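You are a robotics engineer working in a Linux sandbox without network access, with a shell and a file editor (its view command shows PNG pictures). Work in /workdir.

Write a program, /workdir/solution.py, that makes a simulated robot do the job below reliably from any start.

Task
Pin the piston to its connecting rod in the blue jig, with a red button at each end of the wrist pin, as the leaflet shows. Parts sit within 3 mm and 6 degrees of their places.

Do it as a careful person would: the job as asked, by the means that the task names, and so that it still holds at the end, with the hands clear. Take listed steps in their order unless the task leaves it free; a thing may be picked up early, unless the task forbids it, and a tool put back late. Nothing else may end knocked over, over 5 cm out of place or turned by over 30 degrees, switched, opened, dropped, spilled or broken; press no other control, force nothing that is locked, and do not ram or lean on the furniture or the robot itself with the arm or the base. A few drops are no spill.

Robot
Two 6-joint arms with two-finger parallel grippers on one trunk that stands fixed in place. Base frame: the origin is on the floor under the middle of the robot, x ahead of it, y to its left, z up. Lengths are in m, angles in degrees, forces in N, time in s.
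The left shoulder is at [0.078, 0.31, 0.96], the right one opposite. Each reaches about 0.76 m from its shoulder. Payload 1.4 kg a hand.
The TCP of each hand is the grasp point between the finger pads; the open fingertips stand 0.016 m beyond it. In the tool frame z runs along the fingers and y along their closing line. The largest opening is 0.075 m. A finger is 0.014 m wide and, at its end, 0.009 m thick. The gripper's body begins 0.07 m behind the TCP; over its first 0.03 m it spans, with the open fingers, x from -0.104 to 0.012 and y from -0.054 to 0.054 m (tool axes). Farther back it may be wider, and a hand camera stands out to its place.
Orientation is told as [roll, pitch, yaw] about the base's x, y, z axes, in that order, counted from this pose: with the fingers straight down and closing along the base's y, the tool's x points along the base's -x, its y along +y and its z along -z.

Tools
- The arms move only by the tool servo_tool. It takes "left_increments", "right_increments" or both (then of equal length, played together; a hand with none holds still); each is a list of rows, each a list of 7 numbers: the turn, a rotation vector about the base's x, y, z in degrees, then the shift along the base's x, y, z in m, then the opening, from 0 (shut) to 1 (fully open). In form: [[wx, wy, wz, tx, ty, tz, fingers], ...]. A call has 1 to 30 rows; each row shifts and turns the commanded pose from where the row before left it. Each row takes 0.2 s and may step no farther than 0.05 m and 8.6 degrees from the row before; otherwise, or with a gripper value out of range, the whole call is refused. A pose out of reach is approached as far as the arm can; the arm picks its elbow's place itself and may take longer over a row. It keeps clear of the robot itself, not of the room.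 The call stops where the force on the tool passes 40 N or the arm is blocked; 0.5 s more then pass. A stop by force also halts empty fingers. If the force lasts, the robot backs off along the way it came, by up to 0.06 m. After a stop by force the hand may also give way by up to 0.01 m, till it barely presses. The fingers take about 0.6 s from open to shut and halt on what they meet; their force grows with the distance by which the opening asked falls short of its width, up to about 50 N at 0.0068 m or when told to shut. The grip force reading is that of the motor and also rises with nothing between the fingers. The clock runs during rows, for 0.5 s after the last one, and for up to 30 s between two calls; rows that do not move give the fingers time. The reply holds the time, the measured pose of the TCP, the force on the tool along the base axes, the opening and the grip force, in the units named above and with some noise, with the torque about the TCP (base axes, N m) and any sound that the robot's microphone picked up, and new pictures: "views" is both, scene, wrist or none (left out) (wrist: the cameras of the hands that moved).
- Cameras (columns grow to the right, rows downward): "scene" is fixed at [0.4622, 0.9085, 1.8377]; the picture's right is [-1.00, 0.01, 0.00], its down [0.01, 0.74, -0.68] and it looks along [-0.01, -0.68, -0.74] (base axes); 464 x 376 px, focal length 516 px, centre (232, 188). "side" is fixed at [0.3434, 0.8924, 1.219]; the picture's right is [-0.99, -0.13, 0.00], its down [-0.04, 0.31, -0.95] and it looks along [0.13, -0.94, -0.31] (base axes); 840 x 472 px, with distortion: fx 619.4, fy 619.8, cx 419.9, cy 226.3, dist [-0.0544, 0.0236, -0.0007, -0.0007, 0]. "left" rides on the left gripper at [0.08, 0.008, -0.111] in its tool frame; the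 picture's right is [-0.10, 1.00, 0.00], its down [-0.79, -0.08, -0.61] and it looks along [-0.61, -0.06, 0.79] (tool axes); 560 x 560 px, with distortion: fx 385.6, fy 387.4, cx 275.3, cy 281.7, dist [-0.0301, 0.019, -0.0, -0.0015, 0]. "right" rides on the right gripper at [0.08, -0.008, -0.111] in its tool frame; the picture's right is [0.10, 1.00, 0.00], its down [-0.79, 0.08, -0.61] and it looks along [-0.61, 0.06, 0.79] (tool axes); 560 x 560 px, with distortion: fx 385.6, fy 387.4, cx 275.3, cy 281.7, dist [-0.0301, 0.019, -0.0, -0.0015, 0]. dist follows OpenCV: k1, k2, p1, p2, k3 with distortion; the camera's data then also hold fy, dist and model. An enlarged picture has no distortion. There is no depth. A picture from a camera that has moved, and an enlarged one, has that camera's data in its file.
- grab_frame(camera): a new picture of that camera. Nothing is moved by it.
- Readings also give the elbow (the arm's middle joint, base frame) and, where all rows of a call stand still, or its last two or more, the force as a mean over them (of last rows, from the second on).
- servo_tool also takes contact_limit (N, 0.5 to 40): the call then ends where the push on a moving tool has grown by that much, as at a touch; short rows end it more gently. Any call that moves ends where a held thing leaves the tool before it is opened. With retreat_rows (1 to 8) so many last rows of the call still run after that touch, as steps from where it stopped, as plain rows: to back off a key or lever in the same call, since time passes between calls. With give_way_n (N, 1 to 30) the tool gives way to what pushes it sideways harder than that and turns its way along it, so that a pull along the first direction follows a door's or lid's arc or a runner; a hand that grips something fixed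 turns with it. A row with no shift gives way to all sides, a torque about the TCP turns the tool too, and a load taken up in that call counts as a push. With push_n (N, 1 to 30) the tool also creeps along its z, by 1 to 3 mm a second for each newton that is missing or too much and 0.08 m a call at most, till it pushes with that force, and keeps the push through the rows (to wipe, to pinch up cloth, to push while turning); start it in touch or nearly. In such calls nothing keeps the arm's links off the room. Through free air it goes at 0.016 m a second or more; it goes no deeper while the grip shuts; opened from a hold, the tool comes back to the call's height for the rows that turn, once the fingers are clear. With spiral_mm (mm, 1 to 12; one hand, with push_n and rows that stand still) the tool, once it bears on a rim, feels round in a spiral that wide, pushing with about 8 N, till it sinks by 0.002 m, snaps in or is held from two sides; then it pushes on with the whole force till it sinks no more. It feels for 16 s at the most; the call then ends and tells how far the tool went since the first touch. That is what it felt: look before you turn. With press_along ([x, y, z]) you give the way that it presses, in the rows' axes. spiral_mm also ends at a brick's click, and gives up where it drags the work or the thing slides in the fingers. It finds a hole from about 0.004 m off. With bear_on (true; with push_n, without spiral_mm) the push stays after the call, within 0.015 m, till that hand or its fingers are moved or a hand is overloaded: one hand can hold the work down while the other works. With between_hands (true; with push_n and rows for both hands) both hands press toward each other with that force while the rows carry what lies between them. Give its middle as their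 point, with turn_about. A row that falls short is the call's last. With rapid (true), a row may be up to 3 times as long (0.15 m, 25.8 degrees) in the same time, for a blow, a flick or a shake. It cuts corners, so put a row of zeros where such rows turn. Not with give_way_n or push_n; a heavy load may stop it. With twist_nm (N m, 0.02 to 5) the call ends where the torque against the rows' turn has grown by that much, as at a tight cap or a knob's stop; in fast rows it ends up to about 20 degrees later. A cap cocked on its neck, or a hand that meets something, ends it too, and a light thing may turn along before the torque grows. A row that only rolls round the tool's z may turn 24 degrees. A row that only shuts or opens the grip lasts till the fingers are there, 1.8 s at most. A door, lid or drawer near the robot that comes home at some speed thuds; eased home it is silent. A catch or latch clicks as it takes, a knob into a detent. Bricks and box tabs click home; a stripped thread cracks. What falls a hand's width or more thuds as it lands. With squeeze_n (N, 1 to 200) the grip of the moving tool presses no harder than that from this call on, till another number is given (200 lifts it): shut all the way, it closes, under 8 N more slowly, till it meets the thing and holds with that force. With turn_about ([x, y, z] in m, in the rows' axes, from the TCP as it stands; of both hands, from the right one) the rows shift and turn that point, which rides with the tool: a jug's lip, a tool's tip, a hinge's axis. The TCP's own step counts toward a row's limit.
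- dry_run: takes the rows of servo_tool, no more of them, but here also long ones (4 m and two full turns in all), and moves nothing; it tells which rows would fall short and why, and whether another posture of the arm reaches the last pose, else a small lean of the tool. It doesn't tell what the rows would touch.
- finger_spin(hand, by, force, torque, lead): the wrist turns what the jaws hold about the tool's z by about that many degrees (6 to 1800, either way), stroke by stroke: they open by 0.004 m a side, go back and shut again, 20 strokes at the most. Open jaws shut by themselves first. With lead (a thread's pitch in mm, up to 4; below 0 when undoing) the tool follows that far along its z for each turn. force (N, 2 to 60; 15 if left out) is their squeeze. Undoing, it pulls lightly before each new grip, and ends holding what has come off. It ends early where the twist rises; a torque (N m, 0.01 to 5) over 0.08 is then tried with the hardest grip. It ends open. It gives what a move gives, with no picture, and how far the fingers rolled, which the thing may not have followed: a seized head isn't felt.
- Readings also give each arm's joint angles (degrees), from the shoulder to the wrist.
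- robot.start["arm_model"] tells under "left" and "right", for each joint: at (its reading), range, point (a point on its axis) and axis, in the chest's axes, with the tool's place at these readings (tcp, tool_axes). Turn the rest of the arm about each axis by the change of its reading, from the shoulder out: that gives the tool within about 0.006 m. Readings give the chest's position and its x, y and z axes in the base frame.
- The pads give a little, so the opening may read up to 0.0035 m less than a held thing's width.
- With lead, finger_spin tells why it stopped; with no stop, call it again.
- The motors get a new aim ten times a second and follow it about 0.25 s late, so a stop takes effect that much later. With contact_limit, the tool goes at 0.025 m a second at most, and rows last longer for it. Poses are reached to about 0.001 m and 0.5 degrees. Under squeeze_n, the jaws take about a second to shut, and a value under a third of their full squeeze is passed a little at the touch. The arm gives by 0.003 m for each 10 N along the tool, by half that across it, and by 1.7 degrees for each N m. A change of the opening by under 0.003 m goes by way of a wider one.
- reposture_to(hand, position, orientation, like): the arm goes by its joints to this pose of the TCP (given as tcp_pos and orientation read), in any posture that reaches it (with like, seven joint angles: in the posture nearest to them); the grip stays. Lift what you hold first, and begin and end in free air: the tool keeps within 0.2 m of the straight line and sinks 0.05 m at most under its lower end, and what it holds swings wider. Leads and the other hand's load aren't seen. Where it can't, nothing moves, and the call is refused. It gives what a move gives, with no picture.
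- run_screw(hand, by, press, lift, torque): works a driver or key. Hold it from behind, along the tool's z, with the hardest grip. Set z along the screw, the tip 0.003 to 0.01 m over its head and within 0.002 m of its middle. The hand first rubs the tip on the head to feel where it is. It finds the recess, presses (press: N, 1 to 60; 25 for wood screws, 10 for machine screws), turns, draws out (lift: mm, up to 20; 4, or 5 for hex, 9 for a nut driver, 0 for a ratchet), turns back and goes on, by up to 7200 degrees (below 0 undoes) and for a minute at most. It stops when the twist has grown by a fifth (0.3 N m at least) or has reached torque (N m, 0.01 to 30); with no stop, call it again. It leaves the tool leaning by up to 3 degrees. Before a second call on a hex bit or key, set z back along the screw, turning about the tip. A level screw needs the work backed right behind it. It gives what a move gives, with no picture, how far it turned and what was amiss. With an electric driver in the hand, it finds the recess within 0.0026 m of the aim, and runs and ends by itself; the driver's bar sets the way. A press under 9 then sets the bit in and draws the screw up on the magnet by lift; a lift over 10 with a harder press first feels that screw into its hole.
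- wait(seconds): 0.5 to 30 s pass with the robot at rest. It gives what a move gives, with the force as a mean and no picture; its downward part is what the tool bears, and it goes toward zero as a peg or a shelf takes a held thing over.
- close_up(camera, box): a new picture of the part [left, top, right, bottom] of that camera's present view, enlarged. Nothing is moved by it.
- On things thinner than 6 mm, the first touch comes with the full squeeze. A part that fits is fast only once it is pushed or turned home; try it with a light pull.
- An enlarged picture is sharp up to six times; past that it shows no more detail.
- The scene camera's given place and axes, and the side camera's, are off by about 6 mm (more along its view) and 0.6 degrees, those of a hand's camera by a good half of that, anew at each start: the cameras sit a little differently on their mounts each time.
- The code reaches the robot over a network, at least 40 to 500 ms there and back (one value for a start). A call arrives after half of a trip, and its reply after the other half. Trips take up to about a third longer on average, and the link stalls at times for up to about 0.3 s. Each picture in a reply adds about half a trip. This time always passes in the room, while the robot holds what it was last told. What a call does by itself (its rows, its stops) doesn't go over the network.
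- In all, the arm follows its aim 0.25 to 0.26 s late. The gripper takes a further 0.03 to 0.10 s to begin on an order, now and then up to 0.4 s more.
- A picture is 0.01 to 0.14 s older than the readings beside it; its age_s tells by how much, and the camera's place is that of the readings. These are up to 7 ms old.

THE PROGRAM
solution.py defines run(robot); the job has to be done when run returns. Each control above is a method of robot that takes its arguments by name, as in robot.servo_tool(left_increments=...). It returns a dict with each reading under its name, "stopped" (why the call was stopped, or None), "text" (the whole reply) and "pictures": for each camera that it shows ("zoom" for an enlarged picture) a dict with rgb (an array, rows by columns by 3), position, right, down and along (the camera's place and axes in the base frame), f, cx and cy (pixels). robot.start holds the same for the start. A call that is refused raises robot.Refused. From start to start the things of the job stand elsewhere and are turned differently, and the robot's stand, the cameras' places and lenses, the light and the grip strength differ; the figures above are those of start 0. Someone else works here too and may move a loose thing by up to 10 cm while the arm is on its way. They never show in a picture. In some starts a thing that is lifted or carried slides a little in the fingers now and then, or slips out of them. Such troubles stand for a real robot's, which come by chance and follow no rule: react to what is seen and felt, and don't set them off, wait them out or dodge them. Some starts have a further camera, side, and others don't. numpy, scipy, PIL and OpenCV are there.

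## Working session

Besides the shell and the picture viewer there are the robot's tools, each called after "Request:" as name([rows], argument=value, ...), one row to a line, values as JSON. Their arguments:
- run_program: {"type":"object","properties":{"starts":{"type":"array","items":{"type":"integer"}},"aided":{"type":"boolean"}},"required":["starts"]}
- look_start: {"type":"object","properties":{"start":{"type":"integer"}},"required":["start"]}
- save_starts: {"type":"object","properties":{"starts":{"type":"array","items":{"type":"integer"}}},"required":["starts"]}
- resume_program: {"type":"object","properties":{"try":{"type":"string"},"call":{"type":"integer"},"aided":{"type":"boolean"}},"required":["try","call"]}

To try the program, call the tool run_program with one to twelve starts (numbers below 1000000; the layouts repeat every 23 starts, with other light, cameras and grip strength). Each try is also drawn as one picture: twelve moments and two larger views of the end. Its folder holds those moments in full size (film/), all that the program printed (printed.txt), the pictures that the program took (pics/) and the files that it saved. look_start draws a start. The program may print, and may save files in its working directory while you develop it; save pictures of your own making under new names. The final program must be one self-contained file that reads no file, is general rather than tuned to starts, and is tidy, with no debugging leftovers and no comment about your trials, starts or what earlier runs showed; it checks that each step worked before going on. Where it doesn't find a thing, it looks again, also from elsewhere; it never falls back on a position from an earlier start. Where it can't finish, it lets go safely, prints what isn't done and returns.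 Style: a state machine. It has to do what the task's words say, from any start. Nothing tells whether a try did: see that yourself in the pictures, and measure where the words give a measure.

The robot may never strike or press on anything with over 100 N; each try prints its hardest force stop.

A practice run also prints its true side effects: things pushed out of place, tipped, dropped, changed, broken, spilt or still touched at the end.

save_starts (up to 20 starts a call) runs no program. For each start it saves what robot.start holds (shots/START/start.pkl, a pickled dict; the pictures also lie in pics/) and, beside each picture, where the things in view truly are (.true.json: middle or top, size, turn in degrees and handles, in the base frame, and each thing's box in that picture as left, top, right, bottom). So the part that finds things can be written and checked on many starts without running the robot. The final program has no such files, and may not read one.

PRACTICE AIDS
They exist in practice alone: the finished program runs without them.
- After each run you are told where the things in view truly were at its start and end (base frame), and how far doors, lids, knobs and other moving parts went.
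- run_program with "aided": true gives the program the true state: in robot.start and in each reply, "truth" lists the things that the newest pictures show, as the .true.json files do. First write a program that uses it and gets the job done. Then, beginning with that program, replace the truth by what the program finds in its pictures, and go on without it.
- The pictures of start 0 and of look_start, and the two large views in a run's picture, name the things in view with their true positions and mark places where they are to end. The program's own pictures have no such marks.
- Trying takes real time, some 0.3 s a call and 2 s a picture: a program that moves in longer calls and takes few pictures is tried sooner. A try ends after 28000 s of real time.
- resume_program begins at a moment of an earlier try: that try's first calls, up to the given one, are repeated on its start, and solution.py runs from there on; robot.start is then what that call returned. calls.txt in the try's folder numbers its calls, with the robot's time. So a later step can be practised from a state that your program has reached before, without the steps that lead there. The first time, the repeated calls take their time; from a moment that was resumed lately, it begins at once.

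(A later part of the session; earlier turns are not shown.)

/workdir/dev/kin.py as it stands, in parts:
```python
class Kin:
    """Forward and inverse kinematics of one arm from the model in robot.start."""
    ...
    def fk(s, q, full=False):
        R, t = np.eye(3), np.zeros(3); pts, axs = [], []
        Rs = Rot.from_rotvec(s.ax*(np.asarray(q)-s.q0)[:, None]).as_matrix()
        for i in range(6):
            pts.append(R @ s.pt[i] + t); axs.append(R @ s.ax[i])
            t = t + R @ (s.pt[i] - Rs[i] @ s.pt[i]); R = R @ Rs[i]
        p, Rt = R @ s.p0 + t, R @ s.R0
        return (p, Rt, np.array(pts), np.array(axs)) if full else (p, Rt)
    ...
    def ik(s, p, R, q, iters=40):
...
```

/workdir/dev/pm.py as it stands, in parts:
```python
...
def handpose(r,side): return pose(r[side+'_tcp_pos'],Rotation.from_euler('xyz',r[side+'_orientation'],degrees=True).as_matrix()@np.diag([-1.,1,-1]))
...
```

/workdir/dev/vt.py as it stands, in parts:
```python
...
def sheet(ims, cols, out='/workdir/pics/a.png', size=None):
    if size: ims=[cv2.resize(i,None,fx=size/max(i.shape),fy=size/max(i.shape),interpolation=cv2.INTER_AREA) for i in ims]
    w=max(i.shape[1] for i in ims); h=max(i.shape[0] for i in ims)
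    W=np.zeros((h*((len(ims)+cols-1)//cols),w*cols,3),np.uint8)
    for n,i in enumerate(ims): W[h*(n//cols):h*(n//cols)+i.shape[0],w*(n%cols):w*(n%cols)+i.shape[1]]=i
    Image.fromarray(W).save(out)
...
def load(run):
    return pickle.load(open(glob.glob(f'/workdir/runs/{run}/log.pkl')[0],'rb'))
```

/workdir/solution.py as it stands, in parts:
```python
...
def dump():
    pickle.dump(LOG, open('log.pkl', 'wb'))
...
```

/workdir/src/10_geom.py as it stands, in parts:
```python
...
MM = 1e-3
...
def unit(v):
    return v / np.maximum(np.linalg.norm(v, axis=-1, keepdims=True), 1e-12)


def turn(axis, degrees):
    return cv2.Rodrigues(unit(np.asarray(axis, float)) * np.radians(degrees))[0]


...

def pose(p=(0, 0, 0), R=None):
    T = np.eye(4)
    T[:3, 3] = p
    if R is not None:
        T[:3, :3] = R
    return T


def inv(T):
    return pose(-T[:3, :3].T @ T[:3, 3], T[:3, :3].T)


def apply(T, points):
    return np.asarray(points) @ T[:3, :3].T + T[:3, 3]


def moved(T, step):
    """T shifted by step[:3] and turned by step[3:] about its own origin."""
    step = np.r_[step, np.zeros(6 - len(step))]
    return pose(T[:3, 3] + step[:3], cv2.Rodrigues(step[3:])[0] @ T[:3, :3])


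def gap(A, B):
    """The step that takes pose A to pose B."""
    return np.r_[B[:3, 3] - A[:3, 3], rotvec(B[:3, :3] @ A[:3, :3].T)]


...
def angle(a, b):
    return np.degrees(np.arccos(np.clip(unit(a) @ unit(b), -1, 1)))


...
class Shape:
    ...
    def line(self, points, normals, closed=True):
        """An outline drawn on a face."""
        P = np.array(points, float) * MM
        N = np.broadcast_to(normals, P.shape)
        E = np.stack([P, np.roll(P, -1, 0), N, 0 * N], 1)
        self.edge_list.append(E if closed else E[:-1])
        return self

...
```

View /workdir/pics/a.png

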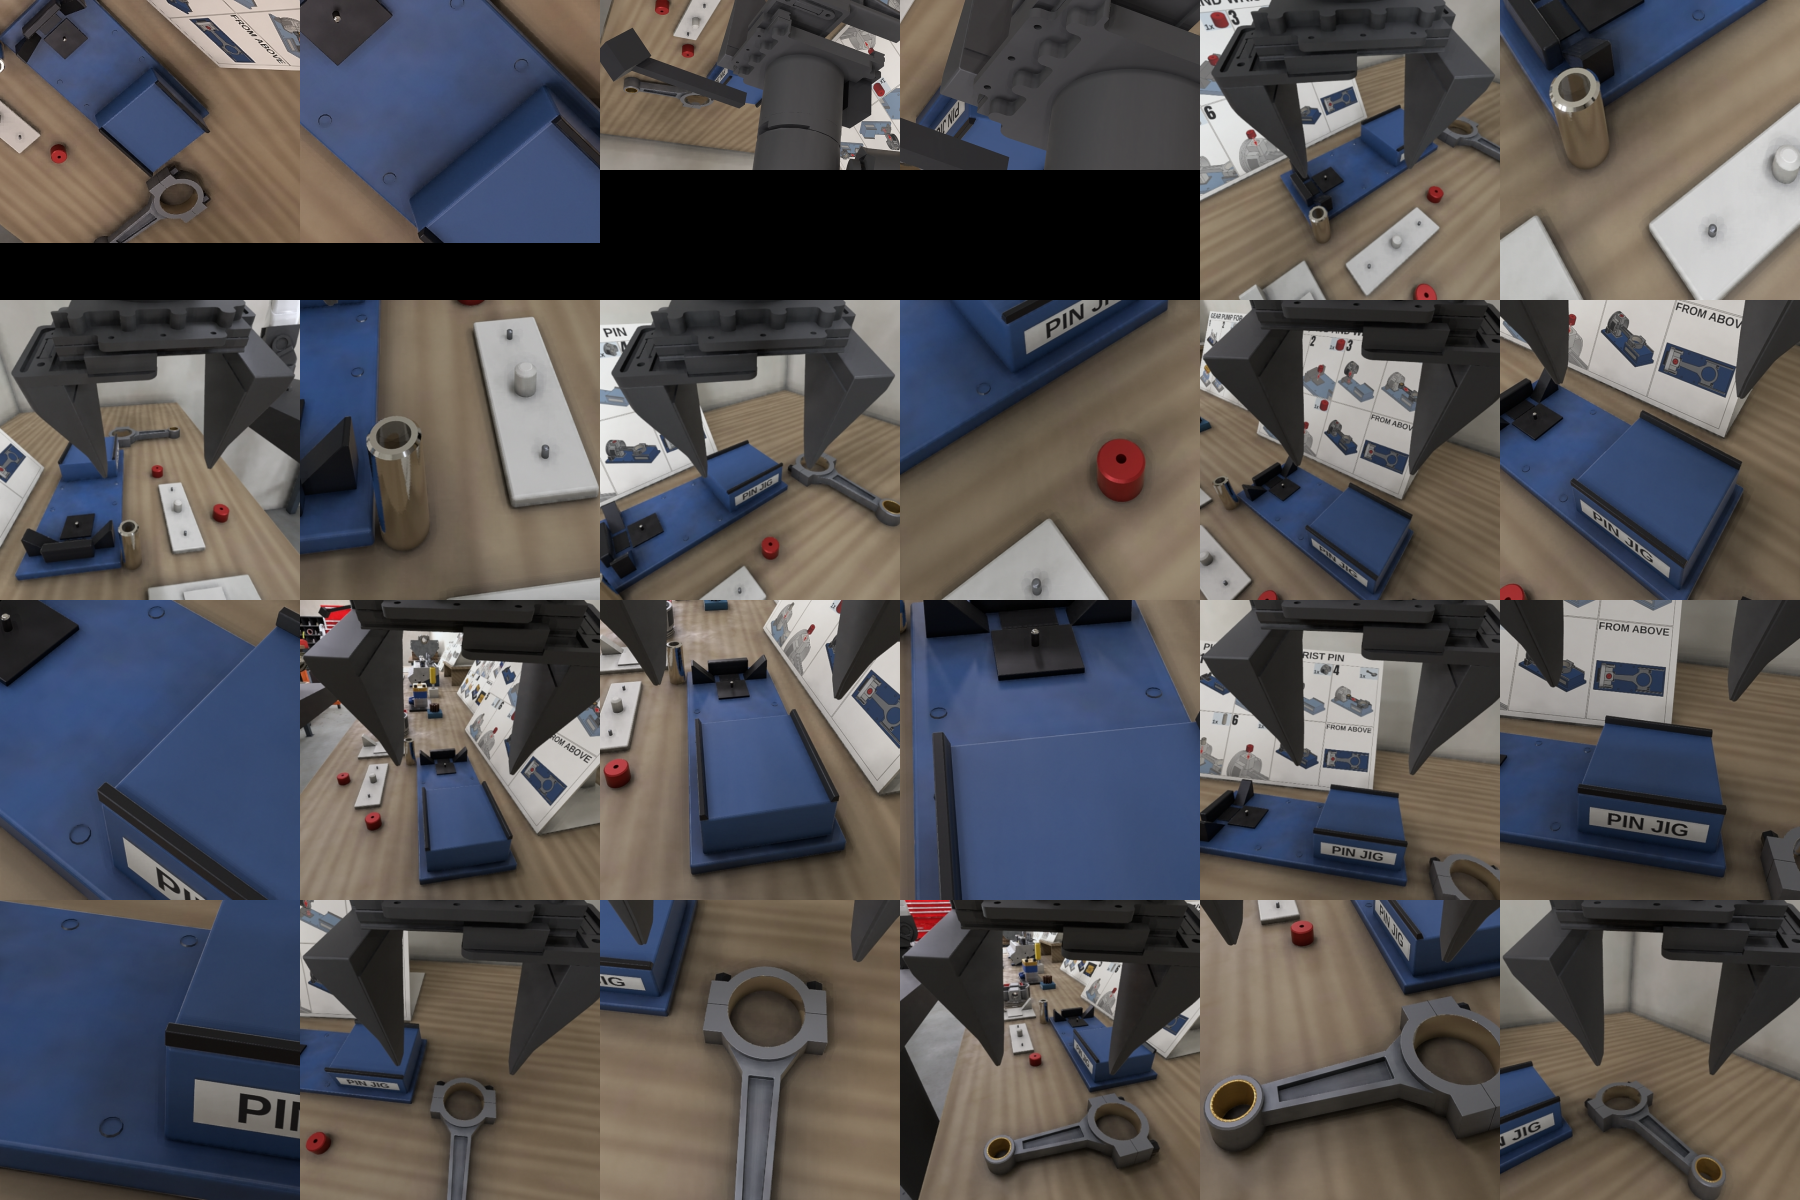

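```bash
cd /workdir && cat > dev/t12.py <<'E'
exec(open('/workdir/dev/vt.py').read()); exec(open('/workdir/dev/pm.py').read()); Rot=Rotation; exec(open('/workdir/dev/kin.py').read())
log=load('009_start11'); st=log[0][2]
for s in ('left','right'):
    m=st['arm_model'][s]; K=Kin(st,s); print(s,m['range'])
    p,R,pts,ax=K.fk(np.zeros(6),True); print(np.c_[pts,ax].round(4),p,R,sep='\n')
K=Kin(st,'left'); prev=None
for tag,rd,r in log[1:]:
    if tag=='wideR': break
    q=np.radians(np.array(rd['left_joint angles'])[K.LIVE]); qc,ok=K.ik(*rd['cmd'],q)
    T=handpose(rd,'left'); e=gap(pose(*K.fk(q)),T)*[1e3,1e3,1e3,57.3,57.3,57.3]
    if tag!='rep': print(tag[:4].ljust(4),'dcmd',np.degrees(qc-(qc if prev is None else prev)).round(1),'cmd-q',np.degrees(qc-q).round(1), 'F',rd['left_contact_force'])
    prev=qc
print(e, rd['text'][:900])
E
python dev/t12.py
```

```text
left [[-148.0, 173.0], [-88.0, 118.0], [0.0, 0.0], [2.0, 175.0], [-88.0, 88.0], [2.0, 178.0], [-118.0, 118.0]]
[[ 0.06   0.299  0.919  0.     0.    -1.   ]
 [ 0.08   0.299  0.96  -0.     1.     0.   ]
 [ 0.08   0.299  1.224 -0.     1.     0.   ]
 [ 0.02   0.299  1.469 -0.     1.    -0.   ]
 [-0.019  0.299  1.543 -1.    -0.     0.   ]
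 [ 0.02   0.264  1.543 -0.     1.     0.   ]]
[0.064 0.133 1.543]
[[ 1.  0.  0.]
 [ 0. -0. -1.]
 [-0.  1. -0.]]
right [[-148.0, 173.0], [-88.0, 118.0], [0.0, 0.0], [2.0, 175.0], [-88.0, 88.0], [2.0, 178.0], [-118.0, 118.0]]
[[ 0.061 -0.301  0.919  0.     0.     1.   ]
 [ 0.081 -0.301  0.96  -0.     1.     0.   ]
 [ 0.081 -0.301  1.224 -0.     1.     0.   ]
 [ 0.021 -0.301  1.469 -0.     1.    -0.   ]
 [-0.019 -0.301  1.543  1.     0.     0.   ]
 [ 0.021 -0.265  1.543 -0.     1.    -0.   ]]
[ 0.065 -0.134  1.543]
[[ 1. -0. -0.]
 [ 0.  0.  1.]
 [-0. -1.  0.]]
p    dcmd [0. 0. 0. 0. 0. 0.] cmd-q [-0.5  0.4 -0.6  0.9 -0.6 -0.6] F [-0.1, -0.5, 1.9]
down dcmd [-0.   0.2  0.2 -0.4 -0.   0. ] cmd-q [-0.1  0.1 -0.1  0.5 -0.3 -0.2] F [0.7, -0.2, 0.4]
down dcmd [-0.   0.2  0.2 -0.4 -0.   0. ] cmd-q [-0.1  0.2 -0.1  0.5 -0.3 -0.2] F [1.0, -0.1, 2.1]
down dcmd [-0.   0.2  0.2 -0.4 -0.   0. ] cmd-q [-0.1  0.5 -0.3  0.6 -0.3 -0.2] F [-0.1, 0.3, 1.0]
down dcmd [-0.   0.2  0.1 -0.4 -0.  -0. ] cmd-q [-0.1  0.5 -0.4  0.7 -0.3 -0.2] F [0.7, -0.4, 1.6]
down dcmd [-0.   0.2  0.1 -0.4  0.  -0. ] cmd-q [-0.1  0.5 -0.5  0.6 -0.3 -0.2] F [0.4, -0.1, 1.0]
down dcmd [-0.   0.2  0.1 -0.4 -0.   0. ] cmd-q [-0.1  0.6 -0.4  0.6 -0.3 -0.2] F [0.5, -0.2, 1.6]
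down dcmd [-0.   0.2  0.1 -0.4 -0.  -0. ] cmd-q [-0.1  0.6 -0.5  0.6 -0.3 -0.2] F [0.1, -0.4, 0.6]
down dcmd [ 0.   0.2  0.1 -0.3  0.   0. ] cmd-q [-0.1  0.4 -0.3  0.7 -0.3 -0.2] F [0.5, 0.6, 1.7]
x    dcmd [-0.1  0.2 -0.3  0.1 -0.  -0. ] cmd-q [-0.2  0.5 -0.6  0.8 -0.3 -0.3] F [-0.8, 0.1, 1.5]
x    dcmd [-0.1  0.2 -0.3  0.1 -0.  -0. ] cmd-q [-0.1  0.5 -1.   0.8 -0.4 -0.3] F [-2.5, 1.2, 0.9]
x    dcmd [-0.1  0.2 -0.3  0.1 -0.  -0. ] cmd-q [-0.2  0.6 -1.3  1.  -0.4 -0.4] F [-3.1, 1.3, 1.9]
x    dcmd [-0.1  0.2 -0.3  0.1 -0.  -0. ] cmd-q [-0.1  0.3 -1.5  1.1 -0.4 -0.4] F [-4.3, 1.3, -0.6]
x    dcmd [ 0.1 -0.2  0.3 -0.1  0.   0. ] cmd-q [-0.2  0.2 -1.2  1.  -0.4 -0.4] F [-3.5, 2.2, 0.2]
x    dcmd [ 0.1 -0.2  0.3 -0.1  0.   0. ] cmd-q [-0.1  0.1 -0.9  0.8 -0.4 -0.3] F [-1.8, -0.1, 0.9]
x    dcmd [ 0.1 -0.2  0.3 -0.1  0.   0. ] cmd-q [-0.2 -0.1 -0.6  0.5 -0.3 -0.3] F [-2.1, 1.0, 0.2]
x    dcmd [ 0.1 -0.2  0.3 -0.1  0.   0. ] cmd-q [-0.2 -0.3  0.  -0.1 -0.3 -0.2] F [-4.0, 2.3, -0.5]
x    dcmd [ 0.1 -0.2  0.3 -0.1  0.   0. ] cmd-q [-0.2 -0.4  0.3 -0.3 -0.3 -0.2] F [-0.5, 0.6, -0.9]
x    dcmd [ 0.1 -0.2  0.3 -0.1  0.   0. ] cmd-q [-0.2 -0.6  0.6 -0.6 -0.3 -0.1] F [-4.4, 2.5, -2.1]
wide dcmd [ 0.3 -7.  -7.3 24.3  0.7  0.1] cmd-q [-0.4 -0.9 -0.1 -0.1  0.2 -0.1] F [-0.5, -0.3, -1.4]
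wide dcmd [ -2.1  -2.1   3.9  -2.6 -13.  -29.7] cmd-q [-0.7 -1.1  1.6 -1.3 -0.7 -0.9] F [2.3, -1.2, 0.0]
wide dcmd [ -3.1   3.8  -6.1  11.1 -13.6 -32.8] cmd-q [-0.7  0.6  0.8 -0.5 -0.8 -1. ] F [-5.3, 1.2, -0.8]
wide dcmd [ -0.6 -11.8  23.2 -32.6   3.8  33.7] cmd-q [-0.5 -0.8  1.4 -1.5  0.4  0.2] F [3.0, -1.0, -0.3]
wide dcmd [  5.1  -5.6  12.3 -18.6  21.1  29.1] cmd-q [-0.1 -0.8  1.5 -1.6  0.3  0.4] F [3.6, -0.8, -0.5]
wide dcmd [ 6.8  2.4 -4.6  7.  25.3 27.3] cmd-q [-0.1  0.7  0.5 -0.7  0.4  0.2] F [-3.2, 3.4, 0.7]
wide dcmd [  0.1   8.5 -18.7  27.3   4.7  22.7] cmd-q [-0.3  0.5  0.9 -0.9  0.3  0.3] F [-3.2, 2.7, 0.7]
wide dcmd [ -4.2   1.9  -5.    3.7 -15.5 -20.9] cmd-q [-0.8  0.6  0.8 -0.8 -0.6 -1.1] F [-4.3, 2.4, -0.4]
wide dcmd [  5.8  -2.8   8.1 -11.5  10.5 -22.1] cmd-q [-0.1 -1.   1.8 -1.9  0.7 -0.6] F [4.1, -2.0, -0.6]
wide dcmd [-15.9   1.9  -3.3   4.1 -47.5 -15.1] cmd-q [-0.7  1.1  0.2  0.1 -0.6 -1. ] F [-4.4, -0.5, 0.8]
[-0.309  1.412  0.299  0.021  0.053 -0.037] t: 103.5
left_tcp_pos: [0.3016, 0.3952, 0.9698]
left_orientation: [-1.1, -9.5, 0.1]
left_contact_force: [0.6, 0.0, -1.7]
left_mean force: [0.44, -0.78, -1.72]
left_torque: [0.0, -0.04, 0.05]
left_width: 0.075
left_grasp_force: 0.0
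left_joint angles: [-20.7, -1.9, 0.0, 108.0, 65.4, 85.7, -20.4]
left_elbow: [0.0697, 0.3051, 1.225]
right_tcp_pos: [0.4578, -0.0439, 0.8855]
right_orientation: [0.5, -25.2, 29.8]
right_contact_force: [-3.8, -3.2, -1.5]
right_mean force: [-4.78, -3.97, -0.76]
right_torque: [-0.01, 0.04, -0.01]
right_width: 0.0749
right_grasp_force: 0.1
right_joint angles: [32.8, 33.2, 0.0, 84.0, 37.6, 90.9, 2.8]
right_elbow: [0.1977, -0.2096, 1.1816]
right joints allow a turn about the tool's z of: [120.0, -120.0]
chest position: [0.0005, -0.0007, 0.9598]
chest axes: [[1.0, 0.0, 0.0], [0.0, 1.0, 0.0], [0.0, 0.0, 1.0]]
```

```bash
cd /workdir && cat > src/40_kin.py <<'E'


# ---------------------------------------------------------------- kinematics

class Chain:
    """The six live joints of an arm: a turret, three parallel hinges and two crossed wrist axes."""

    def __init__(self, start, side):
        model = start['arm_model'][side]
        limits = np.radians(model['range'])
        self.live = np.flatnonzero(limits[:, 1] > limits[:, 0])
        self.limits = limits[self.live]
        chest = pose(start['chest position'], np.array(start['chest axes']).T)
        self.points = apply(chest, np.array(model['point'])[self.live])
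        self.axes = unit(np.array(model['axis'])[self.live] @ chest[:3, :3].T)
        self.tool = chest @ pose(model['tcp'], square_up(np.array(model['tool_axes']).T))
        self.tool, self.points, self.axes = self.forward(-np.radians(model['at'])[self.live])
        self.axes = np.round(self.axes)
        self.points[1:, 1] = self.points[0, 1]
        self.points[4:] = self.points[5]
        self.wrist = apply(inv(self.tool), self.points[5])

    def forward(self, q):
        """The tool's pose and each joint's point and axis."""
        T, points, axes = np.eye(4), [], []
        for point, axis, a in zip(self.points, self.axes, q):
            points.append(apply(T, point))
            axes.append(T[:3, :3] @ axis)
            R = cv2.Rodrigues(axis * a)[0]
            T = T @ pose(point - R @ point, R)
        return T @ self.tool, np.array(points), np.array(axes)

    def inverse(self, T):
        """Joint angles for one or many poses, and how far they stay from the joints' limits (degrees)."""
        wrist = T[..., :3, :3] @ self.wrist + T[..., :3, 3]
        out = wrist - self.points[0]
        yaw = np.arctan2(out[..., 1], out[..., 0])
        back = Rotation.from_rotvec(-np.multiply.outer(yaw.ravel(), Z)).as_matrix().reshape(*yaw.shape, 3, 3)
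        R, roll = back @ T[..., :3, :3] @ self.tool[:3, :3].T, self.axes[5]
        v, u = R @ roll, roll @ R
        pitch = np.arctan2(-v[..., 0], -v[..., 2]) % (2 * np.pi)
        flat = (self.points - self.points[0]) @ [1j, 0, 1]
        upper, fore, hand = np.diff(flat[1:5])
        span = out[..., 2] + 1j * np.hypot(out[..., 0], out[..., 1]) - hand * np.exp(1j * pitch) - flat[1]
        bend = np.arccos(np.clip((abs(span) ** 2 - abs(upper) ** 2 - abs(fore) ** 2) / abs(2 * upper * fore), -1, 1))
        elbow = bend + np.angle(upper / fore)
        shoulder = np.angle(span / (upper + fore * np.exp(1j * elbow)))
        q = np.stack([yaw * self.axes[0, 2], shoulder, elbow, pitch - shoulder - elbow, np.arccos(np.clip(v @ roll, -1, 1)),
                      np.arctan2(-u @ np.cross(roll, Z), u[..., 2])], -1)
        room = np.minimum(q - self.limits[:, 0], self.limits[:, 1] - q).min(-1)
        return q, np.degrees(np.minimum(np.minimum(room, bend - 0.2), np.pi / 2 - abs(q[..., 4] - np.pi / 2) - 0.25))
E
python - <<'E'
s=open('/workdir/src/10_geom.py').read()
if 'def square_up' not in s:
    s=s.replace('def pose(p=','''def square_up(R):
    u, _, vt = np.linalg.svd(R)
    return u @ vt


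def pose(p=''')
open('/workdir/src/10_geom.py','w').write(s)
E
cat > dev/e7.py <<'E'
import pickle
def handpose(r,side): return pose(r[side+'_tcp_pos'],Rotation.from_euler('xyz',r[side+'_orientation'],degrees=True).as_matrix()@np.diag([-1.,1,-1]))
def run(robot):
    K=Chain(robot.start,'left'); log=[]; S={'aim':handpose(robot.start,'left')}
    def send(qs,tag,hold=2,**kw):
        rows=[]
        for q in qs:
            T=K.forward(q)[0]; g=gap(S['aim'],T); rows.append([*np.degrees(g[3:]),*g[:3],1.0]); S['aim']=T
        r=robot.servo_tool(left_increments=[list(map(float,x)) for x in rows+[[0]*6+[1]]*hold],**kw); log.append((tag,q,r))
    q0=K.inverse(S['aim'])[0]
    send([q0],'zero'); send([q0],'zero')
    q1=K.inverse(pose([0.5,0.1,0.9],turn(Z,-25)@turn(Y,-35)@np.diag([-1.,1,-1])))[0]
    send(np.linspace(q0,q1,16)[1:],'go')
    for k in range(4): send([q1],'still')
    for k in range(3): log.append(('wait',q1,robot.wait(seconds=5)))
    for j in range(6):
        for a in [*range(1,9),*range(7,-9,-1),*range(-7,1)]:
            send([q1+np.radians(0.3*a)*np.eye(6)[j]],f'j{j}')
    for k in range(3): log.append(('wait',q1,robot.wait(seconds=5)))
    pickle.dump((robot.start,log),open('log.pkl','wb'))
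E
cat src/10_geom.py src/40_kin.py dev/e7.py > solution.py
python - <<'E'
exec(open('/workdir/solution.py').read())
st=pickle.load(open('/workdir/dev/start0_model.pkl','rb'))
for s in ('left','right'):
    K=Chain(st,s); q=np.radians(np.array(st[s+'_joint angles'])[K.live]); T=K.forward(q)[0]; print(K.wrist, gap(T,handpose(st,s)).round(4), np.degrees(K.inverse(T)[0]-q).round(3),K.inverse(np.array([T,T]))[1])
E
```

```text
[-4.39379208e-02  1.91700316e-05 -1.66331404e-01] [ 0.0011 -0.0001  0.0004  0.0027 -0.0012 -0.0001] [-0. -0.  0. -0.  0. -0.] [10.4 10.4]
[-4.40179608e-02 -7.16365320e-05 -1.66170810e-01] [ 0.0017  0.0005 -0.0012 -0.     -0.0003  0.    ] [  -0.       5.503   28.071  146.426    0.    -180.   ] [-141.62602009 -141.62602009]
```

Request:
run_program(starts=[0,7])

```text
start 0: the program ran to its end; ended at 322 s after 205 calls; force stops 0; side effects: none; picture: runs/010_start0/film.png
truly, at the start (base frame, m): red pin button middle [0.375, 0.039, 0.739], turned 112.0 degrees; forged piston middle [0.497, 0.095, 0.784], turned -2.0 degrees; bushed connecting rod middle [0.496, -0.314, 0.742], turned 162.0 degrees; steel wrist pin middle [0.465, 0.005, 0.769], turned 90.0 degrees; red pin button middle [0.387, -0.009, 0.739], turned -99.0 degrees; scrap tray middle [0.475, 0.38, 0.744], turned -90.0 degrees; black cover nut middle [0.557, 0.527, 0.827], turned -90.0 degrees; black cover nut middle [0.592, 0.527, 0.827], turned -90.0 degrees; gold pump cover middle [0.575, 0.57, 0.814], turned -90.0 degrees; blue gear housing middle [0.575, 0.57, 0.792], turned -90.0 degrees; rusty gear middle [0.625, 0.42, 0.764], turned -90.0 degrees; gear carton middle [0.625, 0.42, 0.74], turned -90.0 degrees
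truly, at the end (base frame, m): red pin button middle [0.375, 0.039, 0.739], turned 112.0 degrees; forged piston middle [0.497, 0.095, 0.784], turned -2.0 degrees; bushed connecting rod middle [0.496, -0.314, 0.742], turned 162.0 degrees; steel wrist pin middle [0.465, 0.005, 0.769], turned 90.0 degrees; red pin button middle [0.387, -0.009, 0.739], turned -99.0 degrees; scrap tray middle [0.475, 0.38, 0.744], turned -90.0 degrees; rusty gear middle [0.625, 0.42, 0.764], turned -90.0 degrees; piston leaflet middle [0.861, 0.016, 0.863], turned -91.0 degrees; gear carton middle [0.625, 0.42, 0.74], turned -90.0 degrees; black cover nut middle [0.557, 0.527, 0.827], turned -90.0 degrees; black cover nut middle [0.592, 0.527, 0.827], turned -90.0 degrees

start 7: the program ran to its end; ended at 351 s after 205 calls; force stops 0; side effects: none; picture: runs/010_start7/film.png
truly, at the start (base frame, m): red pin button middle [0.461, 0.208, 0.741], turned -95.0 degrees; forged piston middle [0.518, 0.348, 0.78], turned -2.0 degrees; bushed connecting rod middle [0.369, -0.091, 0.742], turned -16.0 degrees; steel wrist pin middle [0.331, 0.1, 0.761], turned -19.0 degrees; red pin button middle [0.464, 0.044, 0.739], turned -80.0 degrees; scrap tray middle [0.425, 0.53, 0.744], turned -90.0 degrees; rusty gear middle [0.575, 0.57, 0.764], turned -90.0 degrees
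truly, at the end (base frame, m): red pin button middle [0.461, 0.208, 0.741], turned -95.0 degrees; forged piston middle [0.518, 0.348, 0.78], turned -2.0 degrees; bushed connecting rod middle [0.369, -0.091, 0.742], turned -16.0 degrees; steel wrist pin middle [0.331, 0.1, 0.761], turned -19.0 degrees; red pin button middle [0.464, 0.044, 0.739], turned -80.0 degrees; piston leaflet middle [0.777, 0.018, 0.863], turned -105.0 degrees
```

```bash
cd /workdir && python - <<'E'
s=open('src/40_kin.py').read()
s=s.replace("""        v, u = R @ roll, roll @ R
""","""        sign = np.cross(roll, self.axes[4])[2]
        v, u = sign * R @ roll, sign * roll @ R
""").replace("np.clip(v @ roll, -1, 1)","np.clip(sign * v @ roll, -1, 1)")
open('src/40_kin.py','w').write(s)
E
cat > dev/t13.py <<'E'
exec(open('/workdir/dev/vt.py').read()); exec(open('/workdir/dev/pm.py').read()); exec(open('/workdir/src/40_kin.py').read())
import matplotlib; matplotlib.use('Agg')
E
python -c "import matplotlib" ; cat > dev/t13.py <<'E'
exec(open('/workdir/dev/vt.py').read()); exec(open('/workdir/dev/pm.py').read()); exec(open('/workdir/src/40_kin.py').read())
ims=[]
for run in ('010_start0','010_start7'):
    st,log=load(run)
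    K=Chain(st,'right'); q=np.radians(np.array(st['right_joint angles'])[K.live]); print(np.degrees(K.inverse(K.forward(q)[0])[0]-q).round(3))
    K=Chain(st,'left')
    Q=np.array([np.array(r['left_joint angles'])[K.live] for t,q,r in log]); C=np.degrees([q for t,q,r in log]); 
    def tau(r,q):
        T,p,a=K.forward(q); return np.cross(a,T[:3,3]-p)@r.get('left_mean force',r['left_contact_force'])+a@r['left_torque']
    TA=np.array([tau(r,np.radians(q)) for (t,c,r),q in zip(log,Q)])
    E=np.array([gap(K.forward(np.radians(q))[0],handpose(r,'left')) for (t,c,r),q in zip(log,Q)])*[1e3,1e3,1e3,57.3,57.3,57.3]; print('read-fk',E[3:].mean(0),E[3:].std(0))
    for i in [*range(10),-3,-2,-1]: print(log[i][0],log[i][2]['t'],(C[i]-Q[i]).round(1),TA[i].round(2))
    for j in range(6):
        im=np.full((300,960,3),255,np.uint8) if 0 else None
    W=np.full((6*130,1400,3),255,np.uint8)
    for j in range(6):
        y0=65+130*j; cv2.line(W,(0,y0),(1400,y0),(200,200,200))
        for arr,col,k in ((C[:,j]-C[5,j],(0,0,255),20),(Q[:,j]-C[5,j],(255,0,0),20),(TA[:,j],(0,160,0),[30,25,25,80,80,200][j])):
            cv2.polylines(W,[np.int32(np.c_[np.arange(len(arr)-3)*7,y0-k*arr[3:]])],False,col)
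    ims.append(W)
sheet(ims,1)
E
python dev/t13.py
```

```text
[-0.  0. -0. -0.  0. -0.]
read-fk [ 0.968  0.193 -0.148  0.012  0.021  0.002] [0.597 0.658 0.651 0.064 0.074 0.08 ]
zero 1.3 [ 0.2  0.1 -0.2  0.1  0.1  0.2] [ 0.07 -0.08 -0.07  0.   -0.08  0.01]
zero 2.5 [ 0.2  0.1 -0.2  0.1  0.1  0.2] [-0.04  0.04  0.06  0.02 -0.04  0.04]
go 6.5 [ 0.2  1.  -0.7 -0.7 -0.3  0.1] [-0.08 -0.01  0.64  0.57  0.06 -0.03]
still 7.7 [ 0.2  1.  -0.7 -0.7 -0.3  0.1] [-0.2   0.21  0.88  0.69  0.07 -0.02]
still 8.9 [ 0.2  1.  -0.7 -0.7 -0.3  0.1] [-0.13  0.16  0.89  0.73  0.08 -0.04]
still 10.1 [ 0.2  1.  -0.7 -0.7 -0.3  0.1] [-0.17  0.12  0.86  0.72  0.08 -0.01]
still 11.3 [ 0.2  0.9 -0.7 -0.7 -0.3  0.1] [-0.15  0.13  0.8   0.64  0.07 -0.03]
wait 16.9 [ 0.2  0.9 -0.6 -0.7 -0.3  0.1] [-0.19  0.07  0.75  0.64  0.08 -0.03]
wait 22.5 [ 0.2  0.9 -0.6 -0.7 -0.3  0.1] [-0.14  0.13  0.74  0.62  0.05 -0.01]
wait 28.1 [ 0.1  0.9 -0.5 -0.6 -0.3  0.1] [-0.08  0.1   0.67  0.56  0.08 -0.02]
wait 310.7 [ 0.1  0.1 -0.  -0.1  0.4  0.6] [-0.05 -0.33 -0.66 -0.4   0.02 -0.04]
wait 316.3 [ 0.1  0.1 -0.  -0.1  0.4  0.5] [-0.   -0.3  -0.58 -0.36  0.   -0.06]
wait 321.9 [ 0.1  0.1 -0.1 -0.1  0.4  0.5] [ 0.   -0.19 -0.34 -0.18 -0.05 -0.04]
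[ 0. -0.  0. -0.  0.  0.]
read-fk [ 0.909 -0.38  -0.507 -0.     0.005 -0.   ] [0.658 0.638 0.641 0.065 0.081 0.083]
zero 1.3 [ 0.   0.1  0.  -0.2 -0.   0. ] [ 0.02 -0.03 -0.07 -0.05  0.02 -0.05]
zero 2.7 [ 0.   0.1  0.  -0.2 -0.   0. ] [-0.03 -0.03 -0.02 -0.02 -0.01  0.01]
go 7.9 [ 0.1  0.7 -1.   1.1 -0.1 -0.3] [-0.15 -0.82 -0.65 -0.16  0.02  0.07]
still 9.2 [ 0.1  0.7 -1.   1.1 -0.1 -0.3] [-0.13 -0.75 -0.56 -0.15  0.03  0.05]
still 10.6 [ 0.1  0.7 -1.   1.1 -0.1 -0.3] [-0.05 -0.64 -0.35 -0.02  0.03  0.05]
still 11.9 [ 0.1  0.7 -1.   1.1 -0.1 -0.3] [-0.1  -0.55 -0.31  0.01  0.02  0.01]
still 13.2 [ 0.1  0.7 -1.1  1.1 -0.1 -0.3] [-0.15 -0.69 -0.41 -0.03  0.06  0.04]
wait 19.0 [ 0.1  0.7 -1.1  1.1  0.  -0.3] [-0.14 -0.6  -0.34 -0.03  0.06  0.05]
wait 24.8 [ 0.1  0.6 -1.2  1.1  0.  -0.3] [-0.11 -0.52 -0.27 -0.    0.07  0.02]
wait 30.5 [ 0.1  0.6 -1.2  1.1  0.  -0.3] [-0.04 -0.5  -0.23  0.04 -0.01  0.01]
wait 339.4 [ 0.2  0.2  0.3 -0.3  0.3  0.5] [-0.06 -0.53 -0.79 -0.46  0.03 -0.03]
wait 345.2 [ 0.1  0.2  0.2 -0.3  0.2  0.5] [-0.08 -0.33 -0.51 -0.28  0.   -0.  ]
wait 351.0 [ 0.1  0.2  0.2 -0.3  0.2  0.5] [-0.02 -0.29 -0.48 -0.28  0.01 -0.03]Traceback (most recent call last):
  File "<string>", line 1, in <module>
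    import matplotlib
ModuleNotFoundError: No module named 'matplotlib'
```

View /workdir/pics/a.png

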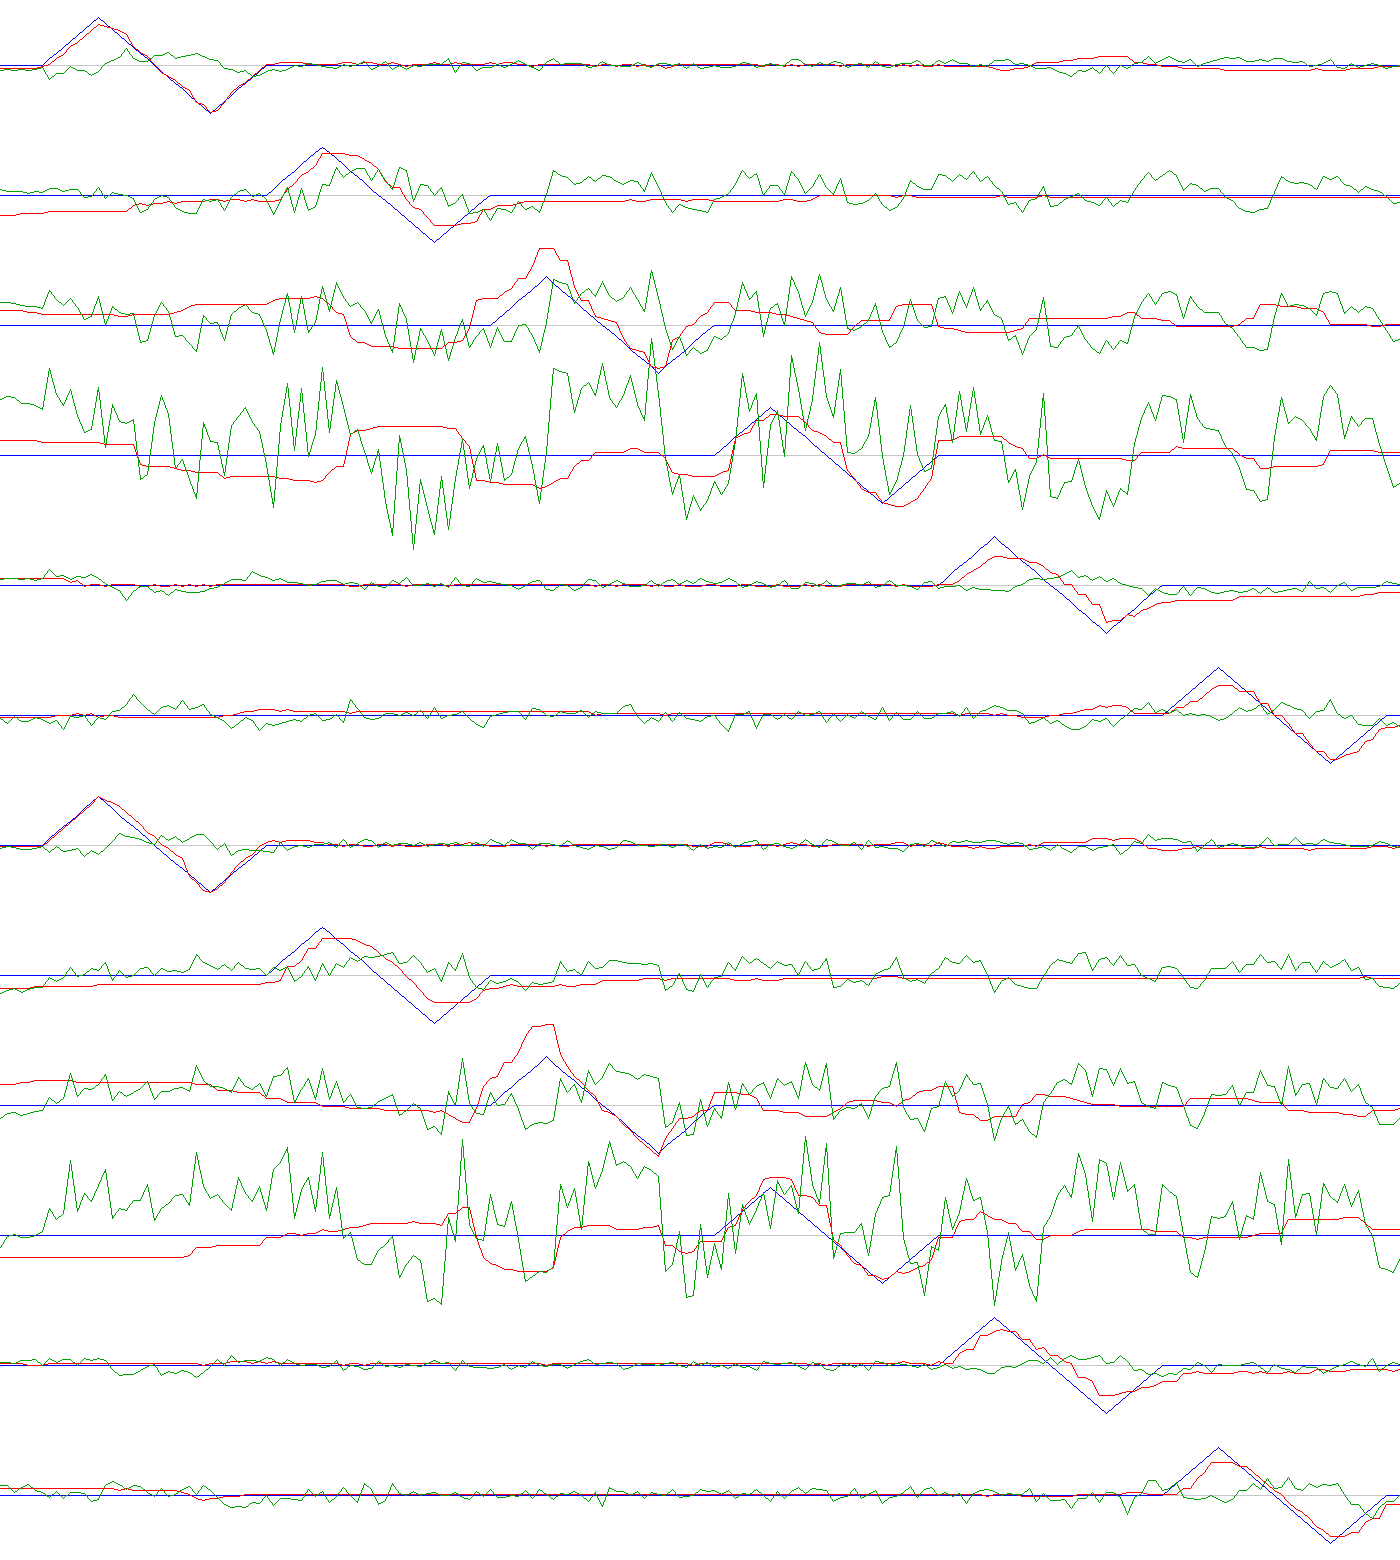

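```bash
cd /workdir && cat > dev/plot.py <<'E'
def plot(panels, out='/workdir/pics/a.png', w=1300, h=110):
    """panels: list of (title, scale, [series...])"""
    W=np.full((h*len(panels),w,3),255,np.uint8)
    for j,(title,sc,ser) in enumerate(panels):
        y0=h//2+h*j; cv2.line(W,(0,y0),(w,y0),(170,170,170)); cv2.line(W,(0,h*j),(w,h*j),(0,0,0))
        for s in (-0.5,0.5): cv2.line(W,(0,int(y0+s*h/2)),(w,int(y0+s*h/2)),(230,230,230))
        cv2.putText(W,f'{title} +-{sc}',(3,h*j+12),0,0.4,(0,0,0))
        for arr,col in zip(ser,((255,0,0),(0,0,255),(0,160,0),(200,120,0))):
            arr=np.asarray(arr); cv2.polylines(W,[np.int32(np.c_[np.arange(len(arr))*w/len(arr),y0-np.clip(arr/sc,-1,1)*h/2])],False,col)
    Image.fromarray(W).save(out)
E
cat > dev/t14.py <<'E'
exec(open('/workdir/dev/vt.py').read()); exec(open('/workdir/dev/pm.py').read()); exec(open('/workdir/src/40_kin.py').read()); exec(open('/workdir/dev/plot.py').read())
P=[]
for run in ('010_start0','010_start7'):
    st,log=load(run); K=Chain(st,'left'); log=log[3:]
    k=np.array([1e3,1e3,1e3,57.3,57.3,57.3]); T0=K.forward(log[0][1])[0]
    C=np.array([gap(T0,K.forward(q)[0]) for t,q,r in log])*k
    M=np.array([gap(T0,K.forward(np.radians(np.array(r['left_joint angles'])[K.live]))[0]) for t,q,r in log])*k
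    for j,n in ((0,'x'),(1,'y'),(2,'z')): P.append((n,10,[(M-C)[:,j],C[:,j]/3]))
    P.append(('pitch',3,[(M-C)[:,4],C[:,4]]))
plot(P)
E
python dev/t14.py; grep -v '^$' runs/010_start0/calls.txt | sed -n '12,18p' | cut -c1-200
```

```text
12 30.5 s servo_tool
13 31.7 s servo_tool
14 32.9 s servo_tool
15 34.1 s servo_tool
16 35.4 s servo_tool
17 36.6 s servo_tool
18 37.8 s servo_tool
```

View /workdir/pics/a.png

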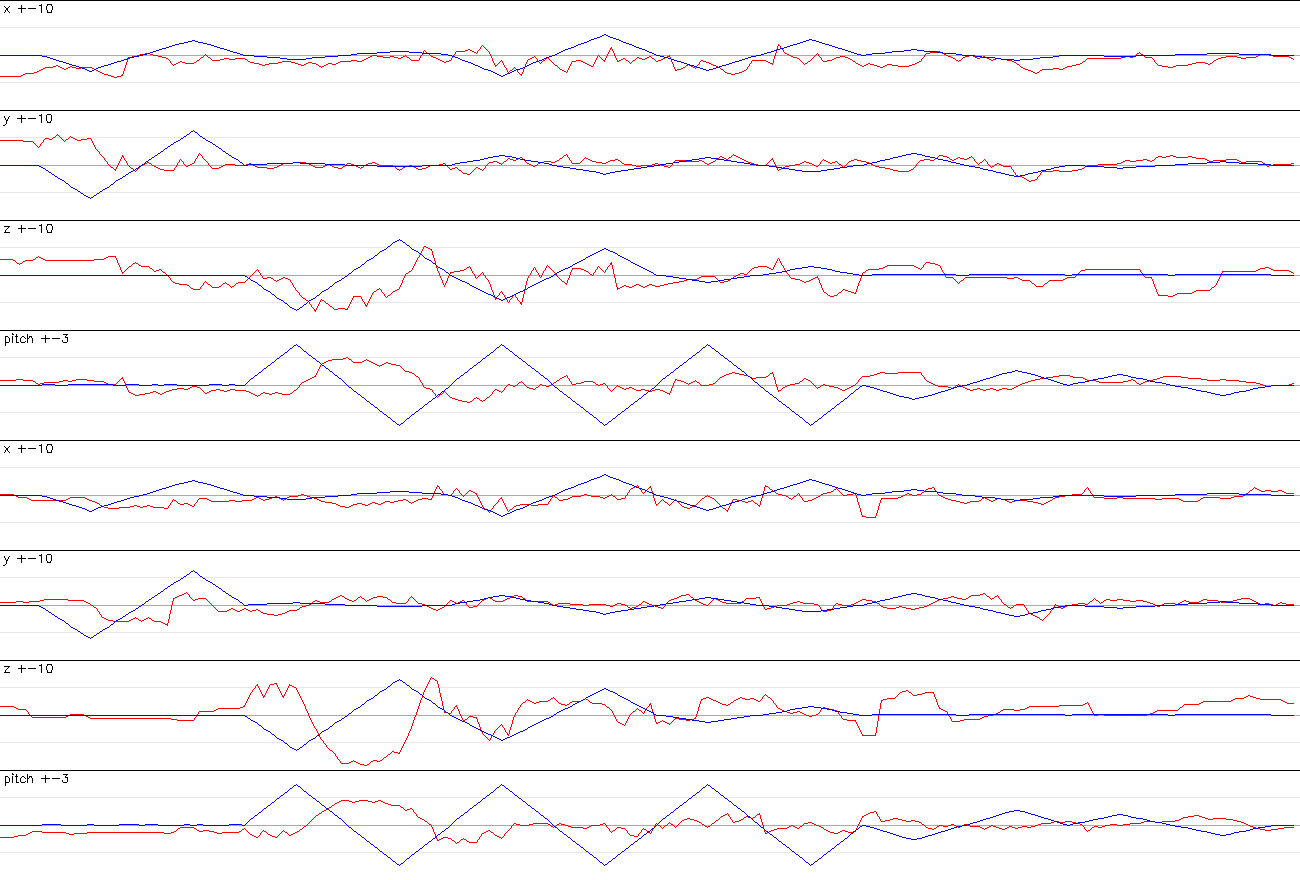

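```bash
cd /workdir && cat > dev/e8.py <<'E'
import pickle
def handpose(r,side): return pose(r[side+'_tcp_pos'],Rotation.from_euler('xyz',r[side+'_orientation'],degrees=True).as_matrix()@np.diag([-1.,1,-1]))
def run(robot):
    K=Chain(robot.start,'left'); log=[]; S={'aim':handpose(robot.start,'left')}
    def send(Ts,tag,hold=0,**kw):
        rows=[]
        for T in Ts:
            g=gap(S['aim'],T); rows.append([*np.degrees(g[3:]),*g[:3],1.0]); S['aim']=T
        r=robot.servo_tool(left_increments=[list(map(float,x)) for x in rows+[[0]*6+[1]]*hold],**kw); log.append((tag,T,r))
    def line(T,n): 
        g=gap(S['aim'],T); return [moved(S['aim'],g*k/n) for k in range(1,n+1)]
    P=pose([0.52,0.1,0.87],turn(Z,-25)@turn(Y,-35)@np.diag([-1.,1,-1]))
    up=lambda d: moved(P,np.array(d)*MM)
    send(line(up([0,0,30]),16),'go'); send(line(P,4),'go')
    for k in range(20): send(line(up([0,0.01*(k%2==0),0]),1),'tiny1')
    for k in range(10): send(line(up([0,0.2*(k%2==0),0]),15),'tiny15')
    rng=np.random.default_rng(0)
    for n in (2,6,15,30):
        for k in range(8):
            send(line(up([*rng.normal(0,3,2),25]),3),'up'); send(line(up([0,0,20]),1),'up'); send(line(P,n),f'down{n}')
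    send(line(up([0,0,30]),3),'up')
    for k in range(29,-1,-1): send(line(up([0,0,k]),1),'step')
    for k in range(6):
        send(line(up([0,0,25]),3),'up'); send(line(up([0,0,20]),1),'up'); send(line(P,6),'limit',contact_limit=10)
    pickle.dump((robot.start,log),open('log.pkl','wb'))
E
cat src/10_geom.py src/40_kin.py dev/e8.py > solution.py
cat > dev/t15.py <<'E'
exec(open('/workdir/dev/vt.py').read()); exec(open('/workdir/dev/pm.py').read()); exec(open('/workdir/src/40_kin.py').read()); exec(open('/workdir/dev/plot.py').read())
P=[]
for run in sys.argv[1:]:
    st,log=load(run); K=Chain(st,'left'); log=[l for l in log if l[0]!='up']
    k=np.array([1e3,1e3,1e3,57.3,57.3,57.3]); Q=np.radians([np.array(r['left_joint angles'])[K.live] for t,q,r in log])
    E=np.array([gap(T,K.forward(q)[0]) for (t,T,r),q in zip(log,Q)])*k; tags=np.array([l[0] for l in log])
    D=np.degrees(Q-[K.inverse(l[1])[0] for l in log])
    P+=[('xyz',10,E[:,:3].T),('q234',3,D[:,1:4].T),('F',10,np.array([r['left_contact_force'] for t,T,r in log]).T)]
    for t in dict.fromkeys(tags): print(t,(tags==t).sum(),E[tags==t].mean(0).round(1),E[tags==t].std(0).round(1))
plot(P,h=140)
E
```

```text
(no output)
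```

Request:
run_program(starts=[0,7])

```text
start 0: the program ran to its end; ended at 286 s after 177 calls; force stops 0; side effects: none; picture: runs/011_start0/film.png
truly, at the start (base frame, m): red pin button middle [0.375, 0.039, 0.739], turned 112.0 degrees; forged piston middle [0.497, 0.095, 0.784], turned -2.0 degrees; bushed connecting rod middle [0.496, -0.314, 0.742], turned 162.0 degrees; steel wrist pin middle [0.465, 0.005, 0.769], turned 90.0 degrees; red pin button middle [0.387, -0.009, 0.739], turned -99.0 degrees; scrap tray middle [0.475, 0.38, 0.744], turned -90.0 degrees; black cover nut middle [0.557, 0.527, 0.827], turned -90.0 degrees; black cover nut middle [0.592, 0.527, 0.827], turned -90.0 degrees; gold pump cover middle [0.575, 0.57, 0.814], turned -90.0 degrees; blue gear housing middle [0.575, 0.57, 0.792], turned -90.0 degrees; rusty gear middle [0.625, 0.42, 0.764], turned -90.0 degrees; gear carton middle [0.625, 0.42, 0.74], turned -90.0 degrees
truly, at the end (base frame, m): red pin button middle [0.375, 0.039, 0.739], turned 112.0 degrees; forged piston middle [0.497, 0.095, 0.784], turned -2.0 degrees; bushed connecting rod middle [0.496, -0.314, 0.742], turned 162.0 degrees; steel wrist pin middle [0.465, 0.005, 0.769], turned 90.0 degrees; red pin button middle [0.387, -0.009, 0.739], turned -99.0 degrees; scrap tray middle [0.475, 0.38, 0.744], turned -90.0 degrees; piston leaflet middle [0.861, 0.016, 0.863], turned -91.0 degrees; rusty gear middle [0.625, 0.42, 0.764], turned -90.0 degrees; gear carton middle [0.625, 0.42, 0.74], turned -90.0 degrees; black cover nut middle [0.557, 0.527, 0.827], turned -90.0 degrees; black cover nut middle [0.592, 0.527, 0.827], turned -90.0 degrees

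start 7: the program ran to its end; ended at 314 s after 177 calls; force stops 0; side effects: none; picture: runs/011_start7/film.png
truly, at the start (base frame, m): red pin button middle [0.461, 0.208, 0.741], turned -95.0 degrees; forged piston middle [0.518, 0.348, 0.78], turned -2.0 degrees; bushed connecting rod middle [0.369, -0.091, 0.742], turned -16.0 degrees; steel wrist pin middle [0.331, 0.1, 0.761], turned -19.0 degrees; red pin button middle [0.464, 0.044, 0.739], turned -80.0 degrees; scrap tray middle [0.425, 0.53, 0.744], turned -90.0 degrees; rusty gear middle [0.575, 0.57, 0.764], turned -90.0 degrees
truly, at the end (base frame, m): red pin button middle [0.461, 0.208, 0.741], turned -95.0 degrees; forged piston middle [0.518, 0.348, 0.78], turned -2.0 degrees; bushed connecting rod middle [0.369, -0.091, 0.742], turned -16.0 degrees; steel wrist pin middle [0.331, 0.1, 0.761], turned -19.0 degrees; red pin button middle [0.464, 0.044, 0.739], turned -80.0 degrees; piston leaflet middle [0.777, 0.018, 0.863], turned -105.0 degrees
```

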